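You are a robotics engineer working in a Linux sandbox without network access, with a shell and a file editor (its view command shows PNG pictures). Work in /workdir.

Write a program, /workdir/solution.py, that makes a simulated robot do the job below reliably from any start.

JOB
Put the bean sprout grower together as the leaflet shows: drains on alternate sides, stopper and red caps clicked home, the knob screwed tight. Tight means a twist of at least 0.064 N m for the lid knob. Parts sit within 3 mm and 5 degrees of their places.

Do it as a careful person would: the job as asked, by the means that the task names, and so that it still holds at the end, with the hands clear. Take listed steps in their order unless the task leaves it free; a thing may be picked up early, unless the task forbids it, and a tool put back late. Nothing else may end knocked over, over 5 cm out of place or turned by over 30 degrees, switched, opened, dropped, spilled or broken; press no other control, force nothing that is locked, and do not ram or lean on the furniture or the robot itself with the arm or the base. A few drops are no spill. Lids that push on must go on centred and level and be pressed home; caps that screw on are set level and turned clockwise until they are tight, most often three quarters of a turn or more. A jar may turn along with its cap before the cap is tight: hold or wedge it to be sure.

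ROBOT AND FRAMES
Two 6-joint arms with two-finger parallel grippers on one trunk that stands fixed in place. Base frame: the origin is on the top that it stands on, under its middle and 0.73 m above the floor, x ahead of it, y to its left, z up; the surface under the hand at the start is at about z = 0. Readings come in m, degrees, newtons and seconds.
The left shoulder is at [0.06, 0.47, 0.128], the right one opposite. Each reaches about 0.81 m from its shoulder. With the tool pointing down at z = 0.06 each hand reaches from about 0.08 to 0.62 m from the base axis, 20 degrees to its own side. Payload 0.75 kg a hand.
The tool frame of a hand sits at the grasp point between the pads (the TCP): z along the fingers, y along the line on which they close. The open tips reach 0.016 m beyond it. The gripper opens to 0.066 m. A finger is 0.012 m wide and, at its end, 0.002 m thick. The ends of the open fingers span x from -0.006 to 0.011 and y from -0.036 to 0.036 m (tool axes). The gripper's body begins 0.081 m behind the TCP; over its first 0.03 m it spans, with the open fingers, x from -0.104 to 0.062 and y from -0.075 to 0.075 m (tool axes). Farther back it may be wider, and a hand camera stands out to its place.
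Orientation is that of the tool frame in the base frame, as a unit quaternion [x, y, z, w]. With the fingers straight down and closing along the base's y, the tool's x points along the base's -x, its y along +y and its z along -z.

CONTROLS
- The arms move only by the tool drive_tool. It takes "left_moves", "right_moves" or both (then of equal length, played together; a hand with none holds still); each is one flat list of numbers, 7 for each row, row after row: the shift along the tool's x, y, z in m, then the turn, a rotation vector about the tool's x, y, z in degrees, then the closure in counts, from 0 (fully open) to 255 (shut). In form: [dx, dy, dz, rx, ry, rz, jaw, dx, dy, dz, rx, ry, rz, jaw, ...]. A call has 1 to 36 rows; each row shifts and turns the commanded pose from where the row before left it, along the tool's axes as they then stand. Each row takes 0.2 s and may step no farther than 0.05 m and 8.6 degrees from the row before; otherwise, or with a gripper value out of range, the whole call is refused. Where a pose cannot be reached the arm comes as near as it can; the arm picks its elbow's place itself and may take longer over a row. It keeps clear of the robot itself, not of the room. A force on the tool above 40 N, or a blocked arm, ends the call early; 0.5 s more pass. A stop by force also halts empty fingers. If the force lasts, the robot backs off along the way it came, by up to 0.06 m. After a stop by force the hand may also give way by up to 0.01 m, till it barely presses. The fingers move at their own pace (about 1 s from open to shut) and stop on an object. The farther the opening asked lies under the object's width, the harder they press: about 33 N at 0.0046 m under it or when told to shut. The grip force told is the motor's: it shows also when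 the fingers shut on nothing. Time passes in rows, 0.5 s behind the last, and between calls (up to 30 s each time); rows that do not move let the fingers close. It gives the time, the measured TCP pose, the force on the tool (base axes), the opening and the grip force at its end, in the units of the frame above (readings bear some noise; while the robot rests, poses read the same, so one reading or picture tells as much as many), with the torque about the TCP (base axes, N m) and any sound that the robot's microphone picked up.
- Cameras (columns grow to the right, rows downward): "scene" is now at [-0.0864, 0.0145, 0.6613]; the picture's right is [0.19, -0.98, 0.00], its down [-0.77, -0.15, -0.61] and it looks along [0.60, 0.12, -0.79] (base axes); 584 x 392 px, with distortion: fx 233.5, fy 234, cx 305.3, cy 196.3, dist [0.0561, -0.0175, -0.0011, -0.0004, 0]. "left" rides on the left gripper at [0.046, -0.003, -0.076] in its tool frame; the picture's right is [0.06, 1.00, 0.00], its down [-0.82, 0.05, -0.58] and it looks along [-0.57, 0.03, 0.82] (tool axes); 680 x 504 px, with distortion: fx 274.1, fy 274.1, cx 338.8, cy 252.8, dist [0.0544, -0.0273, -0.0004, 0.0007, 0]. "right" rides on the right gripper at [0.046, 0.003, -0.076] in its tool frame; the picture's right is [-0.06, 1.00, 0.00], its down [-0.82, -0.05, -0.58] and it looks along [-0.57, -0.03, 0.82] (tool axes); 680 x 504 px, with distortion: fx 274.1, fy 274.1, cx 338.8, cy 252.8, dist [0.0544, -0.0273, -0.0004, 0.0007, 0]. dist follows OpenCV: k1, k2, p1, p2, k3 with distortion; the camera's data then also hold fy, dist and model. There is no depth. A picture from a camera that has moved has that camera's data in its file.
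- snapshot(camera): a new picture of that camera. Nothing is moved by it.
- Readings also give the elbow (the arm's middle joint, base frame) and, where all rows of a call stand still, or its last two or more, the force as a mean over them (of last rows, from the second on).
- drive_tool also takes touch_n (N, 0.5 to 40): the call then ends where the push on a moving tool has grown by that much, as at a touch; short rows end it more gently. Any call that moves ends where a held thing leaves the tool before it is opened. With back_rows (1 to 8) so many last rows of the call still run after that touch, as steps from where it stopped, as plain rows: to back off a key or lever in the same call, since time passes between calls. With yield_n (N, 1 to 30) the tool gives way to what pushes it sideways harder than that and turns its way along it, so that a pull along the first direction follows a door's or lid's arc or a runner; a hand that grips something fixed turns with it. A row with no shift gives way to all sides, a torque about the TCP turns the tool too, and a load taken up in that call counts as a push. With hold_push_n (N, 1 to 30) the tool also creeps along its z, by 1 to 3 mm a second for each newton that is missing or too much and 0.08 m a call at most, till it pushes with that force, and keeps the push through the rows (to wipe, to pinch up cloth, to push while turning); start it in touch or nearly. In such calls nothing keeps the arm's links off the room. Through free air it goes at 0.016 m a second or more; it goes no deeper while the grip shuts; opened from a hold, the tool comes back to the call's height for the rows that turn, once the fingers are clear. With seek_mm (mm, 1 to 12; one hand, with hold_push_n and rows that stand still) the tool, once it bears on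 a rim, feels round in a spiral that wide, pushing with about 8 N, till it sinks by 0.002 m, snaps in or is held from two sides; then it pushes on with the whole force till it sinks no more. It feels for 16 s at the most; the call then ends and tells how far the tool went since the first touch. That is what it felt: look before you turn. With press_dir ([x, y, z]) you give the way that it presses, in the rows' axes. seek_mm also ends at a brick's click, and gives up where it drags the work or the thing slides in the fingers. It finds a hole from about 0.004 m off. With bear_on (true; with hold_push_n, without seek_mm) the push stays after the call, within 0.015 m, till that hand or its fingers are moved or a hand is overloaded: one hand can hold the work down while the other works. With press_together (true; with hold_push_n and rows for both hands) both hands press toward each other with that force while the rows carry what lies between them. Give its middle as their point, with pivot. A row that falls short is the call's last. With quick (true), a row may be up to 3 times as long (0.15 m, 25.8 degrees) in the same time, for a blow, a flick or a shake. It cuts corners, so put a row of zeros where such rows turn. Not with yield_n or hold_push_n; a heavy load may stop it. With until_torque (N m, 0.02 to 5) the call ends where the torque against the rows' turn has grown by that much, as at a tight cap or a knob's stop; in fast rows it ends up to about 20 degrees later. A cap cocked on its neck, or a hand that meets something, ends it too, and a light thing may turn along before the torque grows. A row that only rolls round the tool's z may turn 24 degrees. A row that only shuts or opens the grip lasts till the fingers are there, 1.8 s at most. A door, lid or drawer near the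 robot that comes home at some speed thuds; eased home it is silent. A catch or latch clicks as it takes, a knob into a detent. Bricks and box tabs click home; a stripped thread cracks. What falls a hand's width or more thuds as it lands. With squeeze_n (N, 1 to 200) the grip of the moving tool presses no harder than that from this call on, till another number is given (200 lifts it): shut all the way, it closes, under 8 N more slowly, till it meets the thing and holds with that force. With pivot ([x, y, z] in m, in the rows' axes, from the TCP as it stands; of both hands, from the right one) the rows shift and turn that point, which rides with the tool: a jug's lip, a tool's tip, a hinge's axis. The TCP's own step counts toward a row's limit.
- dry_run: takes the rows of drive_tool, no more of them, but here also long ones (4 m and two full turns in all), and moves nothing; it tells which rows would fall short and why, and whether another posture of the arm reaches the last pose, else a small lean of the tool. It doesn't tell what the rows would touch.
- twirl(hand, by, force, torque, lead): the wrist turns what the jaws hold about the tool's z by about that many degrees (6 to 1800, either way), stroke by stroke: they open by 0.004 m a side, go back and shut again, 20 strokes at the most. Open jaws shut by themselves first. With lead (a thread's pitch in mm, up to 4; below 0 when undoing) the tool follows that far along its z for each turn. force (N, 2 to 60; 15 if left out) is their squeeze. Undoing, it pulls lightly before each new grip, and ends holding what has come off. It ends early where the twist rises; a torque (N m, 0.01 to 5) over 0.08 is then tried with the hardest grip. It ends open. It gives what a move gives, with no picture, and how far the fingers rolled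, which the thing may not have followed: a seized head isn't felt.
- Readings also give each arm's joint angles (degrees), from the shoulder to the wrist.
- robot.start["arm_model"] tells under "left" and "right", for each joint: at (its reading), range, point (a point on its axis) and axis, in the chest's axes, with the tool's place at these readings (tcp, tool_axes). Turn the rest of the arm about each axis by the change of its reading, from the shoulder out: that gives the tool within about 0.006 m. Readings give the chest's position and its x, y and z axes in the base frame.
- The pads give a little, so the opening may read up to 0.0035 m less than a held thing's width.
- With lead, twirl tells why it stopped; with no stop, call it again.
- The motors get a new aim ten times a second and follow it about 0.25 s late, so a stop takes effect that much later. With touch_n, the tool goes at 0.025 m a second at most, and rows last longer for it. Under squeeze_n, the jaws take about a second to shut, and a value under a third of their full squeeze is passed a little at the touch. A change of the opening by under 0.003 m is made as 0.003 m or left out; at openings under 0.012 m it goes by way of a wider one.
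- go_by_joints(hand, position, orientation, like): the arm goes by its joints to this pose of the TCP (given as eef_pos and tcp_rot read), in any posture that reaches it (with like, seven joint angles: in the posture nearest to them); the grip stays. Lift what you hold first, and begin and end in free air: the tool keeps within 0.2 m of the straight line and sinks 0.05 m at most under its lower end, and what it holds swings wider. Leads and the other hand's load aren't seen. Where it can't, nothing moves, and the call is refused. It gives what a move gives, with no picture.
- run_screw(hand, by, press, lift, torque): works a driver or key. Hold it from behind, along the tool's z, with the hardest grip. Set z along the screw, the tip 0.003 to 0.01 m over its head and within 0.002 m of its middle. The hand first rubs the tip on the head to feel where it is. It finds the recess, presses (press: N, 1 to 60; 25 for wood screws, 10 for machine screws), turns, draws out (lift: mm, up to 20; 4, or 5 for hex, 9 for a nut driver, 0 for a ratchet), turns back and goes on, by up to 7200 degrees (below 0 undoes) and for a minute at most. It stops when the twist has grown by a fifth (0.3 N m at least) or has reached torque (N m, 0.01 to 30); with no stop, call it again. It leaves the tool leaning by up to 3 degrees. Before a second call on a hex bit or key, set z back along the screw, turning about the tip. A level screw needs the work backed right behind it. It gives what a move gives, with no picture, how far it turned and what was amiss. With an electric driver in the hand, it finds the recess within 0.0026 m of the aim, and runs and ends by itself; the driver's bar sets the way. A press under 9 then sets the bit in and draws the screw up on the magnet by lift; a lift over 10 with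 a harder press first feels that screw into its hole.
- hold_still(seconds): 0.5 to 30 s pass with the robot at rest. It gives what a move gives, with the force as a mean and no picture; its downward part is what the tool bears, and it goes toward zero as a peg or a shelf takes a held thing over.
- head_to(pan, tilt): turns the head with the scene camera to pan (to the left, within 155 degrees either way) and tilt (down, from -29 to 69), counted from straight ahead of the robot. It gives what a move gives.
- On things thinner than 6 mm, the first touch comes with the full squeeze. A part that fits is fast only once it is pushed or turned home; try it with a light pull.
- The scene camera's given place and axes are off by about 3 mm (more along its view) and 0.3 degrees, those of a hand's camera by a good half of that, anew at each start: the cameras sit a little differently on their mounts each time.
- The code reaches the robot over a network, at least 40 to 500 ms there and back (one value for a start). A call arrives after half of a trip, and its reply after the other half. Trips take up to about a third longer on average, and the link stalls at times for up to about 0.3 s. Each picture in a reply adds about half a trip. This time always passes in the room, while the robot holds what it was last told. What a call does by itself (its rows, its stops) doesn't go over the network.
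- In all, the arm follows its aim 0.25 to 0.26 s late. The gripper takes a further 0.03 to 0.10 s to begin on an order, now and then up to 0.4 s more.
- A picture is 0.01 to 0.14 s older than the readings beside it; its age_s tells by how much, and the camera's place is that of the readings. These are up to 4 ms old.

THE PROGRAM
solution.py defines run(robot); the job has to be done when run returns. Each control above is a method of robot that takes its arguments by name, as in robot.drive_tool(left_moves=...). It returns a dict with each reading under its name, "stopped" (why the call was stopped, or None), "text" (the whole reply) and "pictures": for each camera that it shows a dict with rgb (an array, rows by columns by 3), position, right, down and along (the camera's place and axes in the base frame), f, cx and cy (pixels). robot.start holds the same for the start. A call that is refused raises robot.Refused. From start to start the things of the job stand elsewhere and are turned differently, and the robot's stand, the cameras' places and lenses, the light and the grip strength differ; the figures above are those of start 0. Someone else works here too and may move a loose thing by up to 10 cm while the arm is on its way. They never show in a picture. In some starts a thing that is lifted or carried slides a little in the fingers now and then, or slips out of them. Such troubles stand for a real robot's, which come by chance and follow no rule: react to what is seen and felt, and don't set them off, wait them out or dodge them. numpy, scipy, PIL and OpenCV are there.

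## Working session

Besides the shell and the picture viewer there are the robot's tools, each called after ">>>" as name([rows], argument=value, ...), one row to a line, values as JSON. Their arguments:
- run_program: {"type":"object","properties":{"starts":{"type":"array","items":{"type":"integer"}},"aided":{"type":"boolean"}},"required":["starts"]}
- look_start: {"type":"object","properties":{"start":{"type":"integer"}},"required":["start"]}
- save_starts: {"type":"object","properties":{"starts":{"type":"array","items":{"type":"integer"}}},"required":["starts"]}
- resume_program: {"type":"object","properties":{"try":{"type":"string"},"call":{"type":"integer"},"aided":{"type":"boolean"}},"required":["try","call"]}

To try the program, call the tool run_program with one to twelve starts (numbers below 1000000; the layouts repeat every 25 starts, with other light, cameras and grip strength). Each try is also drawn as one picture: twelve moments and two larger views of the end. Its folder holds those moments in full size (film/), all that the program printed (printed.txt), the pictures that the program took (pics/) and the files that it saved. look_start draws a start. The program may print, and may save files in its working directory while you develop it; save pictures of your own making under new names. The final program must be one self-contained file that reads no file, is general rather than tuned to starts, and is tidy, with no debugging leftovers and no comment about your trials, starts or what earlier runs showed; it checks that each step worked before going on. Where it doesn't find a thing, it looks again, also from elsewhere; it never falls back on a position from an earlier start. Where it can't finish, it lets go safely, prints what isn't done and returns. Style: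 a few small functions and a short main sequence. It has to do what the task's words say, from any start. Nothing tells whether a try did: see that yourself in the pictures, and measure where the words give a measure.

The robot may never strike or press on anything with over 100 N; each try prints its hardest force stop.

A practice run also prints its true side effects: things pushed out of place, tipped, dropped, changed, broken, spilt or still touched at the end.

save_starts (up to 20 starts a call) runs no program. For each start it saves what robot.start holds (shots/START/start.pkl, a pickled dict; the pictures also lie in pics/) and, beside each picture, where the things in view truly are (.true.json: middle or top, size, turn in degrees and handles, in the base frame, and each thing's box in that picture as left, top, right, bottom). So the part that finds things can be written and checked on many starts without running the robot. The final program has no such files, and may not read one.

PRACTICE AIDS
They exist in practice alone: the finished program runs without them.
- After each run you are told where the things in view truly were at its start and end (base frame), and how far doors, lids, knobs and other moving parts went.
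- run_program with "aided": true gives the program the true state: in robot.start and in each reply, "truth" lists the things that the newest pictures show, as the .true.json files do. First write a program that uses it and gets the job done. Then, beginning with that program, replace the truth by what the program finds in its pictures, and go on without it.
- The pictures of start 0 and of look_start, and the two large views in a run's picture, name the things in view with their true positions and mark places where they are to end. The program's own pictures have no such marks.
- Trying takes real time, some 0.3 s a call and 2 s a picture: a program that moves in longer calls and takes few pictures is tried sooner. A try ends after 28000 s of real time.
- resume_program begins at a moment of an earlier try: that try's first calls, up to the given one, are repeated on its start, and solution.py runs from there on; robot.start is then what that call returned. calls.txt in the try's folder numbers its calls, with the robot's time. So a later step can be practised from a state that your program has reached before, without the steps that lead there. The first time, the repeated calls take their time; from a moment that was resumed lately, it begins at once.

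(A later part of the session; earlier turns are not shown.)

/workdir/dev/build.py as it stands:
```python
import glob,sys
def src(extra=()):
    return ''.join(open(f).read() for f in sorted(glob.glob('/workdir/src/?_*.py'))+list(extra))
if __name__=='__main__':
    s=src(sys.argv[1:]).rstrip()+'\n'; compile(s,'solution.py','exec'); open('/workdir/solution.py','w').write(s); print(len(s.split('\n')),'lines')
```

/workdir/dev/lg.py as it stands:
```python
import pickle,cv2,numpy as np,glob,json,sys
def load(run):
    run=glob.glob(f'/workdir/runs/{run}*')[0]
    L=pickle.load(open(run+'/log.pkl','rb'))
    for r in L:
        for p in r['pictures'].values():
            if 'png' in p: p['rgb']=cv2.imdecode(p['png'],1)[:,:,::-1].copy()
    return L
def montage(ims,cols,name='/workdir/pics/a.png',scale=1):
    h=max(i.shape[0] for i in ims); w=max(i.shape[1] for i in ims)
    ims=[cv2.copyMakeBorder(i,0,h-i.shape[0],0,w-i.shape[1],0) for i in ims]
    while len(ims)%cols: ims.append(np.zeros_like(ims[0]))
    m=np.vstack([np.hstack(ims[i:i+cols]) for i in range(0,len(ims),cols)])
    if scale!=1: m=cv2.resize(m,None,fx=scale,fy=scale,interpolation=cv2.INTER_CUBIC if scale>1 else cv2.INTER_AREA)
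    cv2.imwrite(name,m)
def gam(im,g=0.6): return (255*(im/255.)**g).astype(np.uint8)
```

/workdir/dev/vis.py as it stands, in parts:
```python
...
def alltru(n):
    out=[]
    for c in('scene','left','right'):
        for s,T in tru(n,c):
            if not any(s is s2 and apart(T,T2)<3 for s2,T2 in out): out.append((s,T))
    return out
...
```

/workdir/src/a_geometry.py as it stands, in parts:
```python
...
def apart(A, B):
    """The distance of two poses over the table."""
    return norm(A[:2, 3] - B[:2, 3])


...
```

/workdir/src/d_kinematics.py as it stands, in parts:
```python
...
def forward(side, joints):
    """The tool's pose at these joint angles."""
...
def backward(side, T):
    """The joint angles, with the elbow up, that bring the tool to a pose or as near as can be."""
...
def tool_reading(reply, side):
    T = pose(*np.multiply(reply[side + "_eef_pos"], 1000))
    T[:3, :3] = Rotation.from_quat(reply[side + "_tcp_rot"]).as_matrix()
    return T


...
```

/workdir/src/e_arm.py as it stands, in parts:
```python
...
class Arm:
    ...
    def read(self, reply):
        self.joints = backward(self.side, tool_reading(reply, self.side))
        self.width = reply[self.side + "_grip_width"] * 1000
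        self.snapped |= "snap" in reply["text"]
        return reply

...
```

>>> run_program(starts=[117,118,103,105,106,108,110,111,113,114,100,107], aided=true)

```text
start 117: the program ran to its end; ended at 1402 s after 692 calls; force stops 2, the hardest at 47 N; side effects: none; picture: runs/023_start117/film.png
truly, at the start (base frame, m): drip basin middle [0.307, -0.064, 0.028], turned -90.0 degrees; sprouting tray middle [0.138, 0.045, 0.022], turned -71.0 degrees; seed mesh middle [0.219, -0.235, 0.012], turned -89.0 degrees; sprouting tray middle [0.165, 0.294, 0.022], turned -83.0 degrees; seed mesh middle [0.252, -0.414, 0.012], turned -87.0 degrees; sprouting tray middle [0.324, 0.121, 0.022], turned -96.0 degrees; seed mesh middle [0.417, -0.213, 0.012], turned -94.0 degrees; watering tray middle [0.386, 0.277, 0.022], turned -87.0 degrees; grower lid middle [0.458, -0.384, 0.018], turned -49.0 degrees; basin stopper middle [0.489, 0.049, 0.017], turned -75.0 degrees; siphon cap middle [0.423, 0.051, 0.012], turned -98.0 degrees; siphon cap middle [0.438, -0.002, 0.012], turned -114.0 degrees; siphon cap middle [0.409, -0.125, 0.012], turned -93.0 degrees; siphon cap middle [0.322, -0.24, 0.012], turned -88.0 degrees; lid knob middle [0.46, -0.049, 0.013], turned -78.0 degrees; sprout grower leaflet middle [0.651, 0.025, 0.133], turned -81.0 degrees
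truly, at the end (base frame, m): drip basin middle [0.245, -0.09, 0.028], turned -88.0 degrees; sprouting tray middle [0.245, -0.09, 0.071], turned -88.0 degrees; sprouting tray middle [0.245, -0.089, 0.147], turned -88.0 degrees; sprouting tray middle [0.245, -0.089, 0.109], turned 92.0 degrees; watering tray middle [0.245, -0.089, 0.185], turned 92.0 degrees; grower lid middle [0.44, -0.059, 0.018], turned -91.0 degrees; siphon cap middle [0.244, -0.052, 0.184], turned -99.0 degrees; lid knob middle [0.44, -0.059, 0.04], turned 155.0 degrees; mung bean tin middle [0.342, 0.46, 0.067], turned -90.0 degrees; rinsing jug middle [0.351, -0.56, 0.06], turned -90.0 degrees
Trying again: the cap does not snap in.
Trying again: the right arm has not got there (out of reach).
Trying again: the left arm has not got there (stopped in row 22 (left hand): the force on the tool passed its limit at 40 N (the readings are from after the stop); the commanded pose is now the measured one).
Trying again: no knob is seen well enough to be taken.
Trying again: no knob is seen well enough to be taken.
Trying again: the knob is not to be seen.
Giving up: the knob is not in its place. Not fitted: 1 x knob.

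start 118: the program ran to its end; ended at 920 s after 641 calls; force stops 1, the hardest at 46 N; side effects: none; picture: runs/023_start118/film.png
truly, at the start (base frame, m): drip basin middle [0.306, 0.018, 0.028], turned -90.0 degrees; sprouting tray middle [0.124, 0.153, 0.022], turned -70.0 degrees; seed mesh middle [0.151, -0.047, 0.012], turned -92.0 degrees; sprouting tray middle [0.243, 0.326, 0.022], turned -103.0 degrees; seed mesh middle [0.206, -0.24, 0.012], turned -107.0 degrees; sprouting tray middle [0.403, 0.181, 0.022], turned -89.0 degrees; seed mesh middle [0.367, -0.164, 0.012], turned -83.0 degrees; watering tray middle [0.408, 0.363, 0.022], turned -95.0 degrees; grower lid middle [0.409, -0.357, 0.018], turned -103.0 degrees; basin stopper middle [0.453, 0.083, 0.017], turned -86.0 degrees; siphon cap middle [0.309, 0.158, 0.012], turned -97.0 degrees; siphon cap middle [0.405, 0.076, 0.012], turned -107.0 degrees; siphon cap middle [0.404, -0.005, 0.012], turned -62.0 degrees; siphon cap middle [0.435, -0.045, 0.012], turned -76.0 degrees; lid knob middle [0.452, 0.003, 0.013], turned -77.0 degrees; sprout grower leaflet middle [0.626, -0.063, 0.133], turned -98.0 degrees
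truly, at the end (base frame, m): drip basin middle [0.309, -0.008, 0.028], turned -123.0 degrees; sprouting tray middle [0.315, -0.028, 0.117], turned 105.0 degrees; seed mesh middle [0.306, 0.05, 0.075], turned -77.0 degrees; sprouting tray middle [0.385, -0.173, 0.051], turned 123.0 degrees; seed mesh middle [0.356, -0.19, 0.022], turned 116.0 degrees; sprouting tray middle [0.306, 0.051, 0.077], turned -77.0 degrees; seed mesh middle [0.332, -0.092, 0.068], turned -74.0 degrees; watering tray middle [0.354, -0.29, 0.03], turned -85.0 degrees; grower lid middle [0.409, -0.361, 0.018], turned -103.0 degrees; siphon cap middle [0.314, 0.015, 0.075], turned -85.0 degrees; lid knob middle [0.452, 0.003, 0.013], turned -77.0 degrees; mung bean tin middle [0.342, 0.51, 0.067], turned -90.0 degrees; rinsing jug middle [0.351, -0.51, 0.06], turned -90.0 degrees
Trying again: the green tray does not go in.
Trying again: the green tray does not go in.
Trying again: the left arm has not got there (stopped in row 3 (left hand): the force on the tool passed its limit at 46 N (the readings are from after the stop); the commanded pose is now the measured one).
Trying again: the cap is not to be seen.
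Trying again: the cap is not to be seen.
Trying again: the cap is not to be seen.
Trying again: the cap is not to be seen.
Giving up: the cap is not in its place. Not fitted: 1 x lid, 1 x cap, 1 x knob.

start 103: the program ran to its end; ended at 1329 s after 739 calls; force stops 2, the hardest at 40 N; side effects: none; picture: runs/023_start103/film.png
truly, at the start (base frame, m): drip basin middle [0.242, -0.061, 0.028], turned -102.0 degrees; sprouting tray middle [0.217, 0.129, 0.022], turned -94.0 degrees; seed mesh middle [0.22, -0.231, 0.012], turned -88.0 degrees; sprouting tray middle [0.161, 0.293, 0.022], turned -82.0 degrees; seed mesh middle [0.073, -0.245, 0.012], turned -90.0 degrees; sprouting tray middle [0.398, 0.135, 0.022], turned -88.0 degrees; seed mesh middle [0.373, -0.224, 0.012], turned -96.0 degrees; watering tray middle [0.332, 0.305, 0.022], turned -84.0 degrees; grower lid middle [0.367, -0.391, 0.018], turned -123.0 degrees; basin stopper middle [0.424, 0.015, 0.017], turned -69.0 degrees; siphon cap middle [0.378, 0.033, 0.012], turned -74.0 degrees; siphon cap middle [0.358, -0.036, 0.012], turned -100.0 degrees; siphon cap middle [0.351, -0.092, 0.012], turned -71.0 degrees; siphon cap middle [0.443, -0.129, 0.012], turned -92.0 degrees; lid knob middle [0.44, -0.047, 0.013], turned -51.0 degrees; rinsing jug middle [0.301, -0.56, 0.06], turned -90.0 degrees
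truly, at the end (base frame, m): drip basin middle [0.207, -0.033, 0.028], turned -92.0 degrees; sprouting tray middle [0.207, -0.033, 0.071], turned -92.0 degrees; sprouting tray middle [0.207, -0.033, 0.147], turned -92.0 degrees; sprouting tray middle [0.207, -0.033, 0.109], turned 88.0 degrees; watering tray middle [0.207, -0.033, 0.185], turned 88.0 degrees; grower lid middle [0.432, -0.03, 0.018], turned 179.0 degrees; siphon cap middle [0.209, 0.003, 0.183], turned 17.0 degrees; lid knob middle [0.432, -0.03, 0.04], turned 50.0 degrees; mung bean tin middle [0.292, 0.46, 0.067], turned -90.0 degrees; rinsing jug middle [0.301, -0.56, 0.06], turned -90.0 degrees
Trying again: the green tray is not seen in the hand.
Trying again: the right arm has not got there (out of reach).
Trying again: the left arm has not got there (stopped in row 22 (left hand): the force on the tool passed its limit at 40 N (the readings are from after the stop); the commanded pose is now the measured one).
Trying again: the left arm has not got there (stopped in row 23 (left hand): the force on the tool passed its limit at 40 N (the readings are from after the stop); the commanded pose is now the measured one).
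Trying again: no knob is seen well enough to be taken.
Trying again: no knob is seen well enough to be taken.
Giving up: the knob is not in its place. Not fitted: 1 x knob.

start 105: the program ran to its end; ended at 712 s after 420 calls; force stops 5, the hardest at 47 N; side effects: gr lid is still touched; gr knob is still touched; picture: runs/023_start105/film.png
truly, at the start (base frame, m): drip basin middle [0.29, 0.005, 0.028], turned -92.0 degrees; sprouting tray middle [0.232, 0.164, 0.022], turned -79.0 degrees; seed mesh middle [0.251, -0.153, 0.012], turned -108.0 degrees; sprouting tray middle [0.263, 0.347, 0.022], turned -94.0 degrees; seed mesh middle [0.169, -0.314, 0.012], turned -87.0 degrees; sprouting tray middle [0.43, 0.186, 0.022], turned -87.0 degrees; seed mesh middle [0.452, -0.168, 0.012], turned -86.0 degrees; watering tray middle [0.484, 0.344, 0.022], turned -77.0 degrees; grower lid middle [0.413, -0.325, 0.018], turned -73.0 degrees; basin stopper middle [0.457, 0.059, 0.017], turned -103.0 degrees; siphon cap middle [0.405, 0.068, 0.012], turned -94.0 degrees; siphon cap middle [0.405, 0.012, 0.012], turned -79.0 degrees; siphon cap middle [0.347, -0.152, 0.012], turned -93.0 degrees; siphon cap middle [0.396, -0.029, 0.012], turned -73.0 degrees; lid knob middle [0.469, -0.013, 0.013], turned -93.0 degrees; sprout grower leaflet middle [0.685, -0.086, 0.133], turned -87.0 degrees
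truly, at the end (base frame, m): drip basin middle [0.188, 0.0, 0.028], turned -93.0 degrees; sprouting tray middle [0.188, -0.001, 0.071], turned -93.0 degrees; sprouting tray middle [0.202, -0.038, 0.153], turned -95.0 degrees; sprouting tray middle [0.188, -0.001, 0.109], turned 87.0 degrees; seed mesh middle [0.188, -0.001, 0.107], turned 88.0 degrees; watering tray middle [0.202, -0.038, 0.191], turned 85.0 degrees; grower lid middle [0.437, 0.018, 0.019], turned -161.0 degrees; siphon cap middle [0.205, -0.002, 0.189], turned 87.0 degrees; siphon cap middle [0.19, 0.035, 0.107], turned 109.0 degrees; lid knob middle [0.437, 0.018, 0.041], turned 110.0 degrees; sprout grower leaflet middle [0.685, -0.086, 0.133], turned -87.0 degrees; rinsing jug middle [0.351, -0.51, 0.06], turned -90.0 degrees
Trying again: the right arm has not got there (out of reach).
Trying again: the right arm has not got there (stopped in row 27 (right hand): the force on the tool passed its limit at 47 N (the readings are from after the stop); the commanded pose is now the measured one).
Trying again: the left arm has not got there (stopped in row 21 (left hand): the force on the tool passed its limit at 40 N (the readings are from after the stop); the commanded pose is now the measured one).
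Trying again: the left arm has not got there (stopped in row 7 (left hand): the force on the tool passed its limit at 40 N (the readings are from after the stop); the commanded pose is now the measured one).
Trying again: the left arm has not got there (stopped in row 13 (left hand): the force on the tool passed its limit at 40 N (the readings are from after the stop); the commanded pose is now the measured one).
Giving up: the knob is not in its place. Not fitted: 1 x knob.

start 106: the program ran to its end; ended at 526 s after 243 calls; force stops 0; side effects: none; picture: runs/023_start106/film.png
truly, at the start (base frame, m): drip basin middle [0.267, -0.021, 0.028], turned -91.0 degrees; sprouting tray middle [0.179, 0.154, 0.022], turned -116.0 degrees; seed mesh middle [0.254, -0.175, 0.012], turned -89.0 degrees; sprouting tray middle [0.24, 0.341, 0.022], turned -76.0 degrees; seed mesh middle [0.194, -0.34, 0.012], turned -91.0 degrees; sprouting tray middle [0.388, 0.152, 0.022], turned -94.0 degrees; seed mesh middle [0.425, -0.156, 0.012], turned -78.0 degrees; watering tray middle [0.421, 0.326, 0.022], turned -59.0 degrees; grower lid middle [0.44, -0.334, 0.018], turned -76.0 degrees; basin stopper middle [0.486, 0.062, 0.017], turned -92.0 degrees; siphon cap middle [0.429, 0.053, 0.012], turned -63.0 degrees; siphon cap middle [0.373, -0.039, 0.012], turned -88.0 degrees; siphon cap middle [0.362, 0.022, 0.012], turned -92.0 degrees; siphon cap middle [0.422, -0.018, 0.012], turned -102.0 degrees; lid knob middle [0.47, 0.002, 0.013], turned -108.0 degrees; mung bean tin middle [0.342, 0.51, 0.067], turned -90.0 degrees
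truly, at the end (base frame, m): drip basin middle [0.215, -0.073, 0.028], turned -103.0 degrees; sprouting tray middle [0.179, 0.154, 0.022], turned -116.0 degrees; seed mesh middle [0.254, -0.216, 0.012], turned -87.0 degrees; sprouting tray middle [0.24, 0.341, 0.022], turned -76.0 degrees; seed mesh middle [0.194, -0.34, 0.012], turned -91.0 degrees; sprouting tray middle [0.388, 0.152, 0.022], turned -94.0 degrees; seed mesh middle [0.425, -0.156, 0.012], turned -78.0 degrees; watering tray middle [0.421, 0.326, 0.022], turned -59.0 degrees; grower lid middle [0.44, -0.334, 0.018], turned -76.0 degrees; basin stopper middle [0.487, 0.054, 0.017], turned -94.0 degrees; siphon cap middle [0.429, 0.053, 0.012], turned -63.0 degrees; siphon cap middle [0.373, -0.039, 0.012], turned -88.0 degrees; siphon cap middle [0.362, 0.022, 0.012], turned -92.0 degrees; siphon cap middle [0.422, -0.018, 0.012], turned -102.0 degrees; lid knob middle [0.47, 0.002, 0.013], turned -108.0 degrees; mung bean tin middle [0.342, 0.51, 0.067], turned -90.0 degrees
Trying again: the basin is not to be seen.
Trying again: the basin is not to be seen.
Trying again: the basin is not to be seen.
Trying again: the basin is not to be seen.
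Trying again: the basin is not to be seen.
Giving up: the stopper is not in its place. Not fitted: 1 x lid, 1 x blue tray, 3 x mesh, 3 x green tray, 1 x stopper, 4 x cap, 1 x knob.

start 108: the program ran to its end; ended at 574 s after 333 calls; force stops 0; side effects: none; picture: runs/023_start108/film.png
truly, at the start (base frame, m): drip basin middle [0.257, 0.02, 0.028], turned -92.0 degrees; sprouting tray middle [0.229, 0.175, 0.022], turned -84.0 degrees; seed mesh middle [0.206, -0.157, 0.012], turned -62.0 degrees; sprouting tray middle [0.261, 0.354, 0.022], turned -95.0 degrees; seed mesh middle [0.216, -0.323, 0.012], turned -72.0 degrees; sprouting tray middle [0.437, 0.178, 0.022], turned -95.0 degrees; seed mesh middle [0.385, -0.148, 0.012], turned -94.0 degrees; watering tray middle [0.465, 0.352, 0.022], turned -110.0 degrees; grower lid middle [0.433, -0.333, 0.018], turned -90.0 degrees; basin stopper middle [0.509, 0.004, 0.017], turned -99.0 degrees; siphon cap middle [0.342, 0.131, 0.012], turned -73.0 degrees; siphon cap middle [0.365, -0.059, 0.012], turned -91.0 degrees; siphon cap middle [0.445, 0.044, 0.012], turned -81.0 degrees; siphon cap middle [0.482, -0.094, 0.012], turned -84.0 degrees; lid knob middle [0.359, -0.005, 0.013], turned -85.0 degrees; sprout grower leaflet middle [0.649, -0.099, 0.133], turned -92.0 degrees
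truly, at the end (base frame, m): drip basin middle [0.208, 0.016, 0.028], turned -93.0 degrees; sprouting tray middle [0.208, 0.015, 0.071], turned -93.0 degrees; sprouting tray middle [0.208, 0.014, 0.147], turned -93.0 degrees; sprouting tray middle [0.208, 0.015, 0.109], turned 87.0 degrees; watering tray middle [0.208, 0.014, 0.185], turned 87.0 degrees; grower lid middle [0.433, -0.333, 0.018], turned -90.0 degrees; siphon cap middle [0.482, -0.094, 0.012], turned -84.0 degrees; lid knob middle [0.359, -0.005, 0.013], turned -85.0 degrees; mung bean tin middle [0.342, 0.51, 0.067], turned -90.0 degrees; rinsing jug middle [0.351, -0.51, 0.06], turned -90.0 degrees
Trying again: the stopper is not seen in the hand.
Trying again: the stopper is not seen in the hand.
Trying again: no hand can reach it.
Trying again: no hand can reach it.
Trying again: no hand can reach it.
Trying again: no hand can reach it.
Trying again: no hand can reach it.
Giving up: the cap is not in its place. Not fitted: 1 x lid, 1 x cap, 1 x knob.

start 110: the program ran to its end; ended at 1344 s after 754 calls; force stops 7, the hardest at 45 N; side effects: gr tray is still touched; picture: runs/023_start110/film.png
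truly, at the start (base frame, m): drip basin middle [0.279, -0.051, 0.028], turned -102.0 degrees; sprouting tray middle [0.204, 0.128, 0.022], turned -97.0 degrees; seed mesh middle [0.191, -0.223, 0.012], turned -80.0 degrees; sprouting tray middle [0.201, 0.291, 0.022], turned -99.0 degrees; seed mesh middle [0.237, -0.396, 0.012], turned -83.0 degrees; sprouting tray middle [0.388, 0.12, 0.022], turned -82.0 degrees; seed mesh middle [0.388, -0.235, 0.012], turned -116.0 degrees; watering tray middle [0.499, 0.29, 0.022], turned -110.0 degrees; grower lid middle [0.463, -0.405, 0.018], turned -73.0 degrees; basin stopper middle [0.482, 0.009, 0.017], turned -70.0 degrees; siphon cap middle [0.438, 0.018, 0.012], turned -92.0 degrees; siphon cap middle [0.418, -0.033, 0.012], turned -79.0 degrees; siphon cap middle [0.388, 0.004, 0.012], turned -100.0 degrees; siphon cap middle [0.409, -0.095, 0.012], turned -101.0 degrees; lid knob middle [0.475, -0.065, 0.013], turned -87.0 degrees; sprout grower leaflet middle [0.646, -0.047, 0.133], turned -96.0 degrees
truly, at the end (base frame, m): drip basin middle [0.211, -0.045, 0.028], turned -95.0 degrees; sprouting tray middle [0.212, -0.045, 0.071], turned -95.0 degrees; sprouting tray middle [0.212, -0.047, 0.147], turned -94.0 degrees; sprouting tray middle [0.212, -0.046, 0.109], turned 86.0 degrees; watering tray middle [0.212, -0.047, 0.185], turned 86.0 degrees; grower lid middle [0.47, -0.069, 0.018], turned -132.0 degrees; siphon cap middle [0.215, -0.011, 0.183], turned -147.0 degrees; lid knob middle [0.47, -0.069, 0.039], turned -22.0 degrees; rinsing jug middle [0.351, -0.56, 0.06], turned -90.0 degrees
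Trying again: the mesh does not sit.
Trying again: the left arm has not got there (stopped in row 21 (left hand): the force on the tool passed its limit at 40 N (the readings are from after the stop); the commanded pose is now the measured one).
Trying again: the left arm has not got there (stopped in row 19 (left hand): the force on the tool passed its limit at 42 N (the readings are from after the stop); the commanded pose is now the measured one).
Trying again: the left arm has not got there (stopped in row 20 (left hand): the force on the tool passed its limit at 40 N (the readings are from after the stop); the commanded pose is now the measured one).
Trying again: the left arm has not got there (stopped in row 21 (left hand): the force on the tool passed its limit at 44 N (the readings are from after the stop); the commanded pose is now the measured one).
Trying again: the blue tray does not go in.
Trying again: the right arm has not got there (out of reach).
Trying again: the left arm has not got there (stopped in row 25 (left hand): the force on the tool passed its limit at 40 N (the readings are from after the stop); the commanded pose is now the measured one).
Trying again: the right arm has not got there (stopped in row 1 (right hand): the force on the tool passed its limit at 40 N (the readings are from after the stop); the commanded pose is now the measured one).
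Trying again: no knob is seen well enough to be taken.
Trying again: the left arm has not got there (stopped in row 19 (left hand): the force on the tool passed its limit at 45 N (the readings are from after the stop); the commanded pose is now the measured one).
Giving up: the knob is not in its place. Not fitted: 1 x knob.
Traceback (most recent call last):
  File "solution.py", line 1556, in run
    try: main(spy)
         ~~~~^^^^^
  File "solution.py", line 1525, in run
    free_hands(bench)
    ~~~~~~~~~~^^^^^^^
  File "solution.py", line 1431, in free_hands
    part = min(bench.loose(arm.load[0]), key=lambda part: norm((part.T - arm.carried)[:3, 3]))
ValueError: min() iterable argument is empty

start 111: the program ran to its end; ended at 875 s after 454 calls; force stops 5, the hardest at 46 N; side effects: none; picture: runs/023_start111/film.png
truly, at the start (base frame, m): drip basin middle [0.244, -0.007, 0.028], turned -91.0 degrees; sprouting tray middle [0.19, 0.155, 0.022], turned -102.0 degrees; seed mesh middle [0.231, -0.169, 0.012], turned -113.0 degrees; sprouting tray middle [0.239, 0.348, 0.022], turned -67.0 degrees; seed mesh middle [0.223, -0.35, 0.012], turned -103.0 degrees; sprouting tray middle [0.397, 0.181, 0.022], turned -91.0 degrees; seed mesh middle [0.394, -0.152, 0.012], turned -93.0 degrees; watering tray middle [0.509, 0.332, 0.022], turned -90.0 degrees; grower lid middle [0.406, -0.323, 0.018], turned -85.0 degrees; basin stopper middle [0.448, 0.051, 0.017], turned -91.0 degrees; siphon cap middle [0.459, -0.014, 0.012], turned -68.0 degrees; siphon cap middle [0.339, -0.053, 0.012], turned -82.0 degrees; siphon cap middle [0.382, -0.055, 0.012], turned -76.0 degrees; siphon cap middle [0.46, -0.064, 0.012], turned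 -73.0 degrees; lid knob middle [0.357, 0.046, 0.013], turned -121.0 degrees; sprout grower leaflet middle [0.649, -0.059, 0.133], turned -81.0 degrees
truly, at the end (base frame, m): drip basin middle [0.197, 0.001, 0.028], turned -87.0 degrees; sprouting tray middle [0.318, 0.051, 0.048], turned -86.0 degrees; sprouting tray middle [0.171, 0.151, 0.022], turned -76.0 degrees; seed mesh middle [0.171, 0.151, 0.02], turned -76.0 degrees; sprouting tray middle [0.338, 0.052, 0.08], turned 94.0 degrees; seed mesh middle [0.338, 0.052, 0.078], turned 94.0 degrees; watering tray middle [0.509, 0.332, 0.022], turned -90.0 degrees; grower lid middle [0.406, -0.323, 0.018], turned -85.0 degrees; basin stopper middle [0.197, 0.001, 0.02], turned -90.0 degrees; siphon cap middle [0.466, -0.007, 0.012], turned -59.0 degrees; siphon cap middle [0.335, 0.087, 0.078], turned 105.0 degrees; siphon cap middle [0.477, -0.04, 0.012], turned -41.0 degrees; lid knob middle [0.481, 0.052, 0.013], turned -130.0 degrees; mung bean tin middle [0.342, 0.51, 0.067], turned -90.0 degrees; rinsing jug middle [0.351, -0.51, 0.06], turned -90.0 degrees
Trying again: the left arm has not got there (stopped in row 27 (left hand): the force on the tool passed its limit at 43 N (the readings are from after the stop); the commanded pose is now the measured one).
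Trying again: the left arm has not got there (stopped in row 23 (left hand): the force on the tool passed its limit at 44 N (the readings are from after the stop); the commanded pose is now the measured one).
Trying again: the left arm has not got there (stopped in row 27 (left hand): the force on the tool passed its limit at 46 N (the readings are from after the stop); the commanded pose is now the measured one).
Trying again: the left arm has not got there (stopped in row 23 (left hand): the force on the tool passed its limit at 40 N (the readings are from after the stop); the commanded pose is now the measured one).
Trying again: the right arm has not got there (stopped in row 28 (right hand): the force on the tool passed its limit at 40 N (the readings are from after the stop); the commanded pose is now the measured one).
Giving up: the cap is not in its place. Not fitted: 1 x lid, 1 x blue tray, 2 x cap, 1 x knob.

start 113: the program ran to its end; ended at 996 s after 552 calls; force stops 6, the hardest at 45 N; side effects: gr tray is still touched; gr lid is still touched; gr knob is still touched; picture: runs/023_start113/film.png
truly, at the start (base frame, m): drip basin middle [0.282, -0.004, 0.028], turned -88.0 degrees; sprouting tray middle [0.197, 0.157, 0.022], turned -91.0 degrees; seed mesh middle [0.254, -0.165, 0.012], turned -84.0 degrees; sprouting tray middle [0.242, 0.344, 0.022], turned -79.0 degrees; seed mesh middle [0.225, -0.36, 0.012], turned -91.0 degrees; sprouting tray middle [0.368, 0.177, 0.022], turned -78.0 degrees; seed mesh middle [0.464, -0.164, 0.012], turned -101.0 degrees; watering tray middle [0.458, 0.359, 0.022], turned -99.0 degrees; grower lid middle [0.415, -0.329, 0.018], turned -91.0 degrees; basin stopper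 middle [0.476, 0.129, 0.017], turned -59.0 degrees; siphon cap middle [0.381, 0.055, 0.012], turned -70.0 degrees; siphon cap middle [0.44, 0.051, 0.012], turned -95.0 degrees; siphon cap middle [0.395, -0.045, 0.012], turned -89.0 degrees; siphon cap middle [0.379, -0.007, 0.012], turned -78.0 degrees; lid knob middle [0.463, 0.002, 0.013], turned -99.0 degrees; mung bean tin middle [0.342, 0.51, 0.067], turned -90.0 degrees
truly, at the end (base frame, m): drip basin middle [0.186, -0.132, 0.028], turned -118.0 degrees; sprouting tray middle [0.186, -0.132, 0.071], turned -118.0 degrees; sprouting tray middle [0.187, -0.131, 0.147], turned -118.0 degrees; sprouting tray middle [0.186, -0.131, 0.109], turned 62.0 degrees; watering tray middle [0.187, -0.131, 0.186], turned 62.0 degrees; grower lid middle [0.45, -0.021, 0.023], turned -143.0 degrees; siphon cap middle [0.204, -0.099, 0.184], turned -122.0 degrees; lid knob middle [0.45, -0.02, 0.045], turned 97.0 degrees; sprout grower leaflet middle [0.68, -0.05, 0.133], turned -89.0 degrees; mung bean tin middle [0.342, 0.51, 0.067], turned -90.0 degrees
Trying again: the left arm has not got there (stopped in row 27 (left hand): the force on the tool passed its limit at 45 N (the readings are from after the stop); the commanded pose is now the measured one).
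Trying again: the left arm has not got there (stopped in row 27 (left hand): the force on the tool passed its limit at 45 N (the readings are from after the stop); the commanded pose is now the measured one).
Trying again: the left arm has not got there (stopped in row 27 (left hand): the force on the tool passed its limit at 45 N (the readings are from after the stop); the commanded pose is now the measured one).
Trying again: the right arm has not got there (out of reach).
Trying again: the left arm has not got there (stopped in row 14 (left hand): the force on the tool passed its limit at 43 N (the readings are from after the stop); the commanded pose is now the measured one).
Trying again: the right arm has not got there (stopped in row 24 (right hand): the force on the tool passed its limit at 40 N (the readings are from after the stop); the commanded pose is now the measured one).
Trying again: the right arm has not got there (stopped in row 12 (right hand): the force on the tool passed its limit at 40 N (the readings are from after the stop); the commanded pose is now the measured one).
Trying again: the right arm has not got there (stopped in row 12 (right hand): the arm was blocked (forearm on something outside); the commanded pose is now the measured one).
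Giving up: the knob is not in its place. Not fitted: 1 x knob.

start 114: the program ran to its end; ended at 437 s after 227 calls; force stops 5, the hardest at 56 N; side effects: none; picture: runs/023_start114/film.png
truly, at the start (base frame, m): drip basin middle [0.258, -0.012, 0.028], turned -81.0 degrees; sprouting tray middle [0.204, 0.167, 0.022], turned -86.0 degrees; seed mesh middle [0.22, -0.172, 0.012], turned -103.0 degrees; sprouting tray middle [0.258, 0.351, 0.022], turned -105.0 degrees; seed mesh middle [0.239, -0.337, 0.012], turned -67.0 degrees; sprouting tray middle [0.378, 0.155, 0.022], turned -86.0 degrees; seed mesh middle [0.42, -0.148, 0.012], turned -88.0 degrees; watering tray middle [0.46, 0.363, 0.022], turned -100.0 degrees; grower lid middle [0.401, -0.312, 0.018], turned -90.0 degrees; basin stopper middle [0.449, 0.049, 0.017], turned -93.0 degrees; siphon cap middle [0.37, 0.041, 0.012], turned -89.0 degrees; siphon cap middle [0.409, 0.018, 0.012], turned -97.0 degrees; siphon cap middle [0.395, -0.045, 0.012], turned -109.0 degrees; siphon cap middle [0.452, -0.06, 0.012], turned -90.0 degrees; lid knob middle [0.462, -0.021, 0.013], turned -91.0 degrees; sprout grower leaflet middle [0.65, -0.049, 0.133], turned -75.0 degrees
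truly, at the end (base frame, m): drip basin middle [0.212, -0.018, 0.028], turned -88.0 degrees; sprouting tray middle [0.212, -0.018, 0.071], turned -88.0 degrees; sprouting tray middle [0.258, 0.351, 0.022], turned -105.0 degrees; seed mesh middle [0.239, -0.337, 0.012], turned -67.0 degrees; sprouting tray middle [0.212, -0.017, 0.109], turned 92.0 degrees; seed mesh middle [0.213, -0.017, 0.107], turned 92.0 degrees; watering tray middle [0.46, 0.363, 0.022], turned -100.0 degrees; grower lid middle [0.401, -0.312, 0.018], turned -90.0 degrees; siphon cap middle [0.409, 0.018, 0.012], turned -97.0 degrees; siphon cap middle [0.211, 0.019, 0.107], turned 74.0 degrees; siphon cap middle [0.452, -0.06, 0.012], turned -90.0 degrees; lid knob middle [0.462, -0.021, 0.013], turned -91.0 degrees; mung bean tin middle [0.343, 0.51, 0.067], turned -89.0 degrees; rinsing jug middle [0.351, -0.51, 0.06], turned -90.0 degrees
Trying again: the left arm has not got there (stopped in row 5 (left hand): the force on the tool passed its limit at 46 N (the readings are from after the stop); the commanded pose is now the measured one).
Trying again: the left arm has not got there (stopped in row 4 (left hand): the force on the tool passed its limit at 51 N (the readings are from after the stop); the commanded pose is now the measured one).
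Trying again: the left arm has not got there (stopped in row 4 (left hand): the force on the tool passed its limit at 56 N (the readings are from after the stop); the commanded pose is now the measured one).
Trying again: the left arm has not got there (stopped in row 4 (left hand): the force on the tool passed its limit at 50 N (the readings are from after the stop); the commanded pose is now the measured one).
Trying again: the left arm has not got there (stopped in row 4 (left hand): the force on the tool passed its limit at 46 N (the readings are from after the stop); the commanded pose is now the measured one).
Giving up: the green tray is not in its place. Not fitted: 1 x lid, 1 x blue tray, 1 x mesh, 1 x green tray, 2 x cap, 1 x knob.

start 100: the program ran to its end; ended at 1052 s after 657 calls; force stops 2, the hardest at 46 N; side effects: none; picture: runs/023_start100/film.png
truly, at the start (base frame, m): drip basin middle [0.264, -0.008, 0.028], turned -86.0 degrees; sprouting tray middle [0.189, 0.164, 0.022], turned -70.0 degrees; seed mesh middle [0.253, -0.172, 0.012], turned -84.0 degrees; sprouting tray middle [0.236, 0.35, 0.022], turned -78.0 degrees; seed mesh middle [0.215, -0.328, 0.012], turned -100.0 degrees; sprouting tray middle [0.481, 0.169, 0.022], turned -84.0 degrees; seed mesh middle [0.449, -0.164, 0.012], turned -96.0 degrees; watering tray middle [0.478, 0.35, 0.022], turned -109.0 degrees; grower lid middle [0.432, -0.32, 0.018], turned -100.0 degrees; basin stopper middle [0.355, 0.094, 0.017], turned -95.0 degrees; siphon cap middle [0.415, -0.072, 0.012], turned -76.0 degrees; siphon cap middle [0.362, -0.028, 0.012], turned -97.0 degrees; siphon cap middle [0.419, -0.015, 0.012], turned -110.0 degrees; siphon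 cap middle [0.438, 0.061, 0.012], turned -103.0 degrees; lid knob middle [0.517, 0.019, 0.013], turned -87.0 degrees; mung bean tin middle [0.342, 0.51, 0.067], turned -90.0 degrees
truly, at the end (base frame, m): drip basin middle [0.203, -0.022, 0.028], turned -81.0 degrees; sprouting tray middle [0.203, -0.022, 0.071], turned -80.0 degrees; sprouting tray middle [0.204, -0.023, 0.147], turned -80.0 degrees; sprouting tray middle [0.204, -0.023, 0.109], turned 100.0 degrees; watering tray middle [0.203, -0.023, 0.185], turned 100.0 degrees; grower lid middle [0.412, -0.086, 0.018], turned 175.0 degrees; siphon cap middle [0.197, 0.013, 0.183], turned -94.0 degrees; lid knob middle [0.412, -0.086, 0.04], turned -132.0 degrees; mung bean tin middle [0.342, 0.51, 0.067], turned -90.0 degrees; rinsing jug middle [0.351, -0.51, 0.06], turned -90.0 degrees
Trying again: the right arm has not got there (out of reach).
Trying again: the left arm has not got there (stopped in row 25 (left hand): the force on the tool passed its limit at 46 N (the readings are from after the stop); the commanded pose is now the measured one).
Trying again: the right arm has not got there (stopped in row 21 (right hand): the force on the tool passed its limit at 40 N (the readings are from after the stop); the commanded pose is now the measured one).
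Trying again: no knob is seen well enough to be taken.
Trying again: no knob is seen well enough to be taken.
Giving up: the knob is not in its place. Not fitted: 1 x knob.

start 107: the program ran to its end; ended at 994 s after 565 calls; force stops 3, the hardest at 41 N; side effects: none; picture: runs/023_start107/film.png
truly, at the start (base frame, m): drip basin middle [0.246, -0.066, 0.028], turned -91.0 degrees; sprouting tray middle [0.173, 0.113, 0.022], turned -103.0 degrees; seed mesh middle [0.239, -0.219, 0.012], turned -81.0 degrees; sprouting tray middle [0.23, 0.298, 0.022], turned -80.0 degrees; seed mesh middle [0.214, -0.397, 0.012], turned -66.0 degrees; sprouting tray middle [0.446, 0.126, 0.022], turned -89.0 degrees; seed mesh middle [0.422, -0.242, 0.012], turned -88.0 degrees; watering tray middle [0.458, 0.304, 0.022], turned -99.0 degrees; grower lid middle [0.407, -0.384, 0.018], turned -91.0 degrees; basin stopper middle [0.497, -0.032, 0.017], turned -84.0 degrees; siphon cap middle [0.44, 0.001, 0.012], turned -77.0 degrees; siphon cap middle [0.449, -0.051, 0.012], turned -119.0 degrees; siphon cap middle [0.413, -0.044, 0.012], turned -91.0 degrees; siphon cap middle [0.462, -0.096, 0.012], turned -85.0 degrees; lid knob middle [0.352, -0.053, 0.013], turned -66.0 degrees; mung bean tin middle [0.342, 0.46, 0.067], turned -90.0 degrees
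truly, at the end (base frame, m): drip basin middle [0.203, -0.037, 0.028], turned -91.0 degrees; sprouting tray middle [0.203, -0.037, 0.071], turned -91.0 degrees; sprouting tray middle [0.202, -0.036, 0.109], turned 89.0 degrees; sprouting tray middle [0.202, -0.036, 0.147], turned -91.0 degrees; watering tray middle [0.203, -0.036, 0.185], turned 89.0 degrees; grower lid middle [0.353, -0.05, 0.018], turned -147.0 degrees; siphon cap middle [0.203, 0.0, 0.183], turned -123.0 degrees; lid knob middle [0.353, -0.05, 0.04], turned 154.0 degrees; mung bean tin middle [0.342, 0.46, 0.067], turned -90.0 degrees; rinsing jug middle [0.351, -0.56, 0.06], turned -90.0 degrees
Trying again: the left arm has not got there (stopped in row 19 (left hand): the force on the tool passed its limit at 41 N (the readings are from after the stop); the commanded pose is now the measured one).
Trying again: the right arm has not got there (out of reach).
Trying again: the left arm has not got there (stopped in row 24 (left hand): the force on the tool passed its limit at 40 N (the readings are from after the stop); the commanded pose is now the measured one).
Trying again: the right arm has not got there (stopped in row 1 (right hand): the force on the tool passed its limit at 40 N (the readings are from after the stop); the commanded pose is now the measured one).
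Trying again: the knob is not in the fingers.
Trying again: no knob is seen well enough to be taken.
Giving up: the knob is not in its place. Not fitted: 1 x knob.
```

```bash
cd /workdir/dev; cat > stops.py <<'EOF'
from vis import *
import pickle,re
run=sys.argv[1]
for st in sys.argv[3:]:
    L=pickle.load(open(f'/workdir/runs/{run}_start{st}/log.pkl','rb')); N=open(f'/workdir/runs/{run}_start{st}/notes.txt').read().split('\n'); k=0
    for i,r in enumerate(L):
        if r['call']=='drive_tool' and (r['stopped'] and 'torque' not in r['stopped'] or 'out of reach' in r['text']):
            k+=1
            if k>int(sys.argv[2]): break
            s='left' if 'left_moves' in r['kw'] else 'right'; o='left' if s=='right' else 'right'
            j=next(n for n,l in enumerate(N) if l.startswith(f'   # {r["n"]} ')); step=[l for l in N[:j] if l.startswith('=====')][-1:]; 
            ctx=[' '.join(l.split()[:2]) for l in N[max(0,j-4):j]]
            h=r['state']['hands']
            print(st,r['n'],step,ctx,s,'rows',len(r['kw'][s+'_moves'])//7,(re.findall(r'row \d+',r['text'])+[''])[0],'load',h[s][1] and h[s][1][0],'from',forward(s,r['state']['arms'][s][0])[:3,3].astype(int),'at',(np.array(r[s+'_eef_pos'])*1e3).astype(int),'j',backward(s,tool_reading(r,s)).astype(int),'F',np.round(r[s+'_contact_force']).astype(int),'other',(np.array(r[o+'_eef_pos'])*1e3).astype(int))
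            if not r['stopped']: print('    ',[l for l in r['text'].split('\n') if 'reach' in l][0][:330])
EOF
python3 stops.py 023 2 117 103 105 110 111 113 114 100 107 118
```

```text
117 148 ['===== cap 125'] ['push [-3.94', 'push [-4.45', 'push [-4.86', 'push [-4.88'] right rows 2 row 2 load cap from [ 249 -125   77] at [ 249 -125   77] j [ 61  12 103   0  64 149] F [ 0 -1  4] other [271 349 296]
117 424 ['===== knob 393'] ['# 421', 'twisted 135.45580715617044', '# 422', '# 423'] right rows 11 row 6 load None from [249 -93 252] at [250 -93 252] j [ 63  14  66  -1 101 175] F [-2 -2 -3] other [270 353 291]
     right hand out of reach, approached as far as the arm can: row 6 (row 6: joint 6 at its end (1 is at the shoulder); short by 0.001 m and 8.0 degrees)
103 444 ['===== knob 418'] ['aim [', 'landing [', 'sunk [-0.09', 'twisted 279.7309553389558'] right rows 10 row 5 load None from [201 -26 260] at [201 -25 261] j [ 71  21  53   2 101 174] F [1 4 3] other [264 346 291]
     right hand out of reach, approached as far as the arm can: row 5 (row 5: joint 6 at its end (1 is at the shoulder); short by 0.0 m and 8.0 degrees)
103 475 ['===== knob 418'] ['travel left', 'travel left', 'travel left', 'travel left'] left rows 23 row 22 load None from [434 110 193] at [137 -79 225] j [ -79   38   33   -7   97 -104] F [  3 -12  10] other [ 261 -344  287]
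105 376 ['===== knob 353'] ['aim [-0.18', 'landing [-0.18', 'sunk [-0.18', 'twisted 175.37286049626348'] right rows 10 row 5 load None from [191  -3 248] at [192  -3 249] j [ 73  29  43   1 107 173] F [1 4 2] other [267 350 292]
     right hand out of reach, approached as far as the arm can: row 5 (row 5: joint 6 at its end (1 is at the shoulder); short by 0.001 m and 8.0 degrees)
105 410 ['===== knob 353'] ['travel right', 'travel right', 'travel right', 'travel right'] right rows 29 row 27 load None from [ 429 -305  201] at [250  46 203] j [ 68  39  34   3  98 103] F [-3 -6  2] other [264 351 291]
110 315 ['===== cap 284'] ['travel left', 'travel left', 'travel left', 'travel left'] left rows 21 row 21 load None from [440 205 198] at [191 -68 165] j [-74  47  27  -3 104  78] F [  3 -11  10] other [ 265 -352  298]
110 353 ['===== cap 284'] ['# 349', 'travel left', '# 351', 'travel left'] left rows 19 row 19 load None from [440 205 197] at [189 -80 176] j [-75  48  24  -3 103  78] F [  4 -15   8] other [ 263 -352  296]
111 291 ['===== cap 257'] ['travel left', 'travel left', 'travel left', 'travel left'] left rows 27 row 27 load None from [245 290 200] at [259 -30 122] j [-69  53  23   4 111 -31] F [  5 -14   9] other [ 265 -345  296]
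111 331 ['===== cap 257'] ['# 327', 'travel left', '# 329', 'travel left'] left rows 23 row 23 load None from [249 288 193] at [264 -30 121] j [-69  53  25   5 109 -32] F [  6 -14   9] other [ 262 -348  290]
113 298 ['===== cap 267'] ['travel left', 'travel left', 'travel left', 'travel left'] left rows 27 row 27 load None from [328 146 185] at [137 -63 152] j [-81  48  28  -1 107 -44] F [  2 -14  10] other [ 262 -355  297]
113 333 ['===== cap 267'] ['# 329', 'travel left', '# 331', 'travel left'] left rows 27 row 27 load None from [327 143 185] at [137 -67 152] j [-81  49  26  -1 108 -45] F [  2 -14   8] other [ 261 -353  296]
114 206 ['===== green tray 199'] ['pipe marks', 'plan 21.0', 'travel left', 'find green'] left rows 6 row 5 load None from [270 409  62] at [277 408  60] j [-14 -12 137  -1  58  -2] F [3 0 0] other [ 269 -344  296]
114 211 ['===== green tray 199'] ['travel left', '# 208', 'find green', '# 210'] left rows 6 row 4 load None from [272 408  61] at [278 408  60] j [-14 -12 137  -1  57  -2] F [-3  1  0] other [ 269 -344  296]
100 405 ['===== knob 378'] ['aim [', 'landing [', 'sunk [-0.25', 'twisted 7.733968208767919'] right rows 9 row 4 load None from [202 -12 250] at [203 -13 250] j [ 71  25  49   2 103 175] F [2 5 2] other [271 354 289]
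     right hand out of reach, approached as far as the arm can: row 4 (row 4: joint 6 at its end (1 is at the shoulder); short by 0.002 m and 8.0 degrees)
100 437 ['===== knob 378'] ['travel left', 'travel left', 'travel left', 'travel left'] left rows 26 row 25 load None from [332 154 183] at [138 -50 182] j [-82  42  32   2 107 -46] F [  1 -13   9] other [ 259 -348  291]
107 284 ['===== cap 254'] ['travel left', 'travel left', 'travel left', 'travel left'] left rows 19 row 19 load None from [437 203 197] at [189 -70 164] j [-75  48  26  -2 104  79] F [ 4 -9  9] other [ 266 -352  298]
107 426 ['===== knob 403'] ['# 423', 'twisted 143.81316904060134', '# 424', '# 425'] right rows 10 row 5 load None from [204 -35 248] at [205 -34 250] j [ 71  21  55   0 102 175] F [3 8 5] other [260 352 285]
     right hand out of reach, approached as far as the arm can: row 5 (row 5: joint 6 at its end (1 is at the shoulder); short by 0.001 m and 7.0 degrees)
118 514 ['===== cap 512'] ['travel right', '===== cap', 'plan 22.41371485574388', 'travel left'] left rows 4 row 3 load None from [363  50 196] at [415  42 187] j [-42  38  42 -22  92 -93] F [ 8 -5 13] other [ 268 -351  292]
```

```bash
cd /workdir/dev; cat > inv.py <<'EOF'
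from vis import *
import pickle
run=sys.argv[1]
for st in sys.argv[2:]:
    L=pickle.load(open(f'/workdir/runs/{run}_start{st}/log.pkl','rb'))
    T=alltru(int(st)%25)
    k=next(i for i,r in enumerate(L) if 'state' in r and any(n in('cap','knob','stopper') for n,_ in r['state']['parts']))
    P=L[k]['state']['parts']; out=[]
    for s,U in T:
        d=min([apart(U,V) for n,V in P if n==s.name],default=999)
        if d>9: out.append('MISS %s %s'%(s.name,U[:2,3].astype(int)))
    for n,V in P:
        if min(apart(U,V) for s,U in T if s.name==n)>9: out.append('FALSE %s %s'%(n,V[:2,3].astype(int)))
    print(st,len(P),*out)
EOF
python3 inv.py 023 117 118 103 105 106 108 110 111 113 114 100 107; cd ..; dev/nt 023 107 '===== cap' 4 16; dev/nt 023 111 '===== cap' 3 16;  dev/nt 023 113 '===== cap' 4 16; dev/nt 023 110 '===== cap' 3 16
```

```text
117 15
118 15
103 15
105 15
106 15
108 15
110 15
111 15
113 15
114 15
100 15
107 15
===== cap 353;plan 22.4 left [443.5 5.3 0. 0. 0. -90.] grip 45.0 10.0 place 135.0; travel left 24 cost 0.0; # 354 drive_tool None ['stops so far: 1, the hardest at 41 N']; find cap [-1.0 0.0 -0.2 0.0 0 0.] sh 1.0 n 70; # 356 drive_tool None ['stops so far: 1, the hardest at 41 N']; # 357 drive_tool None ['stops so far: 1, the hardest at 41 N']; at grip [-1.1 -1.1 0.3 0.0 0.1 0.2]; # 358 drive_tool None ['stops so far: 1, the hardest at 41 N']; closed 16.299999999999997; # 359 drive_tool None ['stops so far: 1, the hardest at 41 N']; travel left 14 cost 0.0; # 360 drive_tool None ['stops so far: 1, the hardest at 41 N']; find cap [1.2 0.7 -0.6 0.1 0.1 0.] sh 0.9 n 49; find blue tray [1.1 0.3 0.4 0 0.0 0.3] sh 0.9 n 131; # 362 drive_tool None ['stops so far: 1, the hardest at 41 N'];

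===== cap 257;plan 21.0 right [464.7 -63.7 0. 0 0 -90.] grip -90.0 4.9 place -90.00000000000001; travel right 21 cost 0.0; find cap [2.4 -0.6 -0.4 0 -0.1 -0.] sh 0.9 n 68; at grip [-0.8 -1.0 1.4 -0.1 -0.2 -0.0]; closed 16.400000000000002; travel right 22 cost 0.0; find cap [-1.0 -0.2 -0.4 -0.8 0.3 0.] sh 0.9 n 53; find green tray [2.9 -1.8 -0.3 0.1 -1.0 -0.3] sh 0.5 n 68; find green tray [-2.3 -1.7 -2.5 0 0.1 0.1] sh 0.3 n 34; travel right 9 cost 3.1; travel left 7 cost 0.0; travel left 8 cost 0.0; travel left 8 cost 0.0; travel left 19 cost 0.3; travel left 14 cost 0.1;

===== cap 447;plan 20.0 left [441.8 55.5 0. 0 0 -90.] grip 0.0 0.0 place 180.0; travel left 19 cost 0.0; # 448 drive_tool None ['stops so far: 3, the hardest at 45 N']; find cap [0.1 -0.2 -0.1 0 -0.2 -0.] sh 0.9 n 67; # 450 drive_tool None ['stops so far: 3, the hardest at 45 N']; # 451 drive_tool None ['stops so far: 3, the hardest at 45 N']; # 452 drive_tool None ['stops so far: 3, the hardest at 45 N']; at grip [-1.4 0.5 1.2 -0.1 0.0 0.1]; # 453 drive_tool None ['stops so far: 3, the hardest at 45 N']; closed 17.0; # 454 drive_tool None ['stops so far: 3, the hardest at 45 N']; travel left 13 cost 0.0; # 455 drive_tool None ['stops so far: 3, the hardest at 45 N']; find cap [0.4 -0.5 0.1 -0.2 -0.5 -0.] sh 0.8 n 48; find blue tray [2.0 0.8 0.2 -0.2 0.0 0.1] sh 0.9 n 129;

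===== cap 284;plan 20.2 right [420.6 -30.4 0. 0. 0. -90.] grip 0.0 0.0 place 180.0; travel right 29 cost 0.0; find cap [0.9 1.0 -0.1 0.1 -0.1 -0.] sh 0.9 n 66; at grip [0.0 -0.7 0.3 0.1 0 -0.1]; closed 16.8; travel right 30 cost 0.0; find cap [0.6 1.5 0 0 0 0.] sh 0.9 n 52; find green tray [3.7 -3.1 0.0 0.1 -0.2 -0.3] sh 0.5 n 76; find green tray [0 0.2 -0.1 0.1 -0.1 0.1] sh 0.4 n 50; travel right 8 cost 1.5; travel left 8 cost 0.0; travel left 8 cost 0.0; travel left 8 cost 0.0; travel left 23 cost 0.0; travel left 12 cost 0.0;
```

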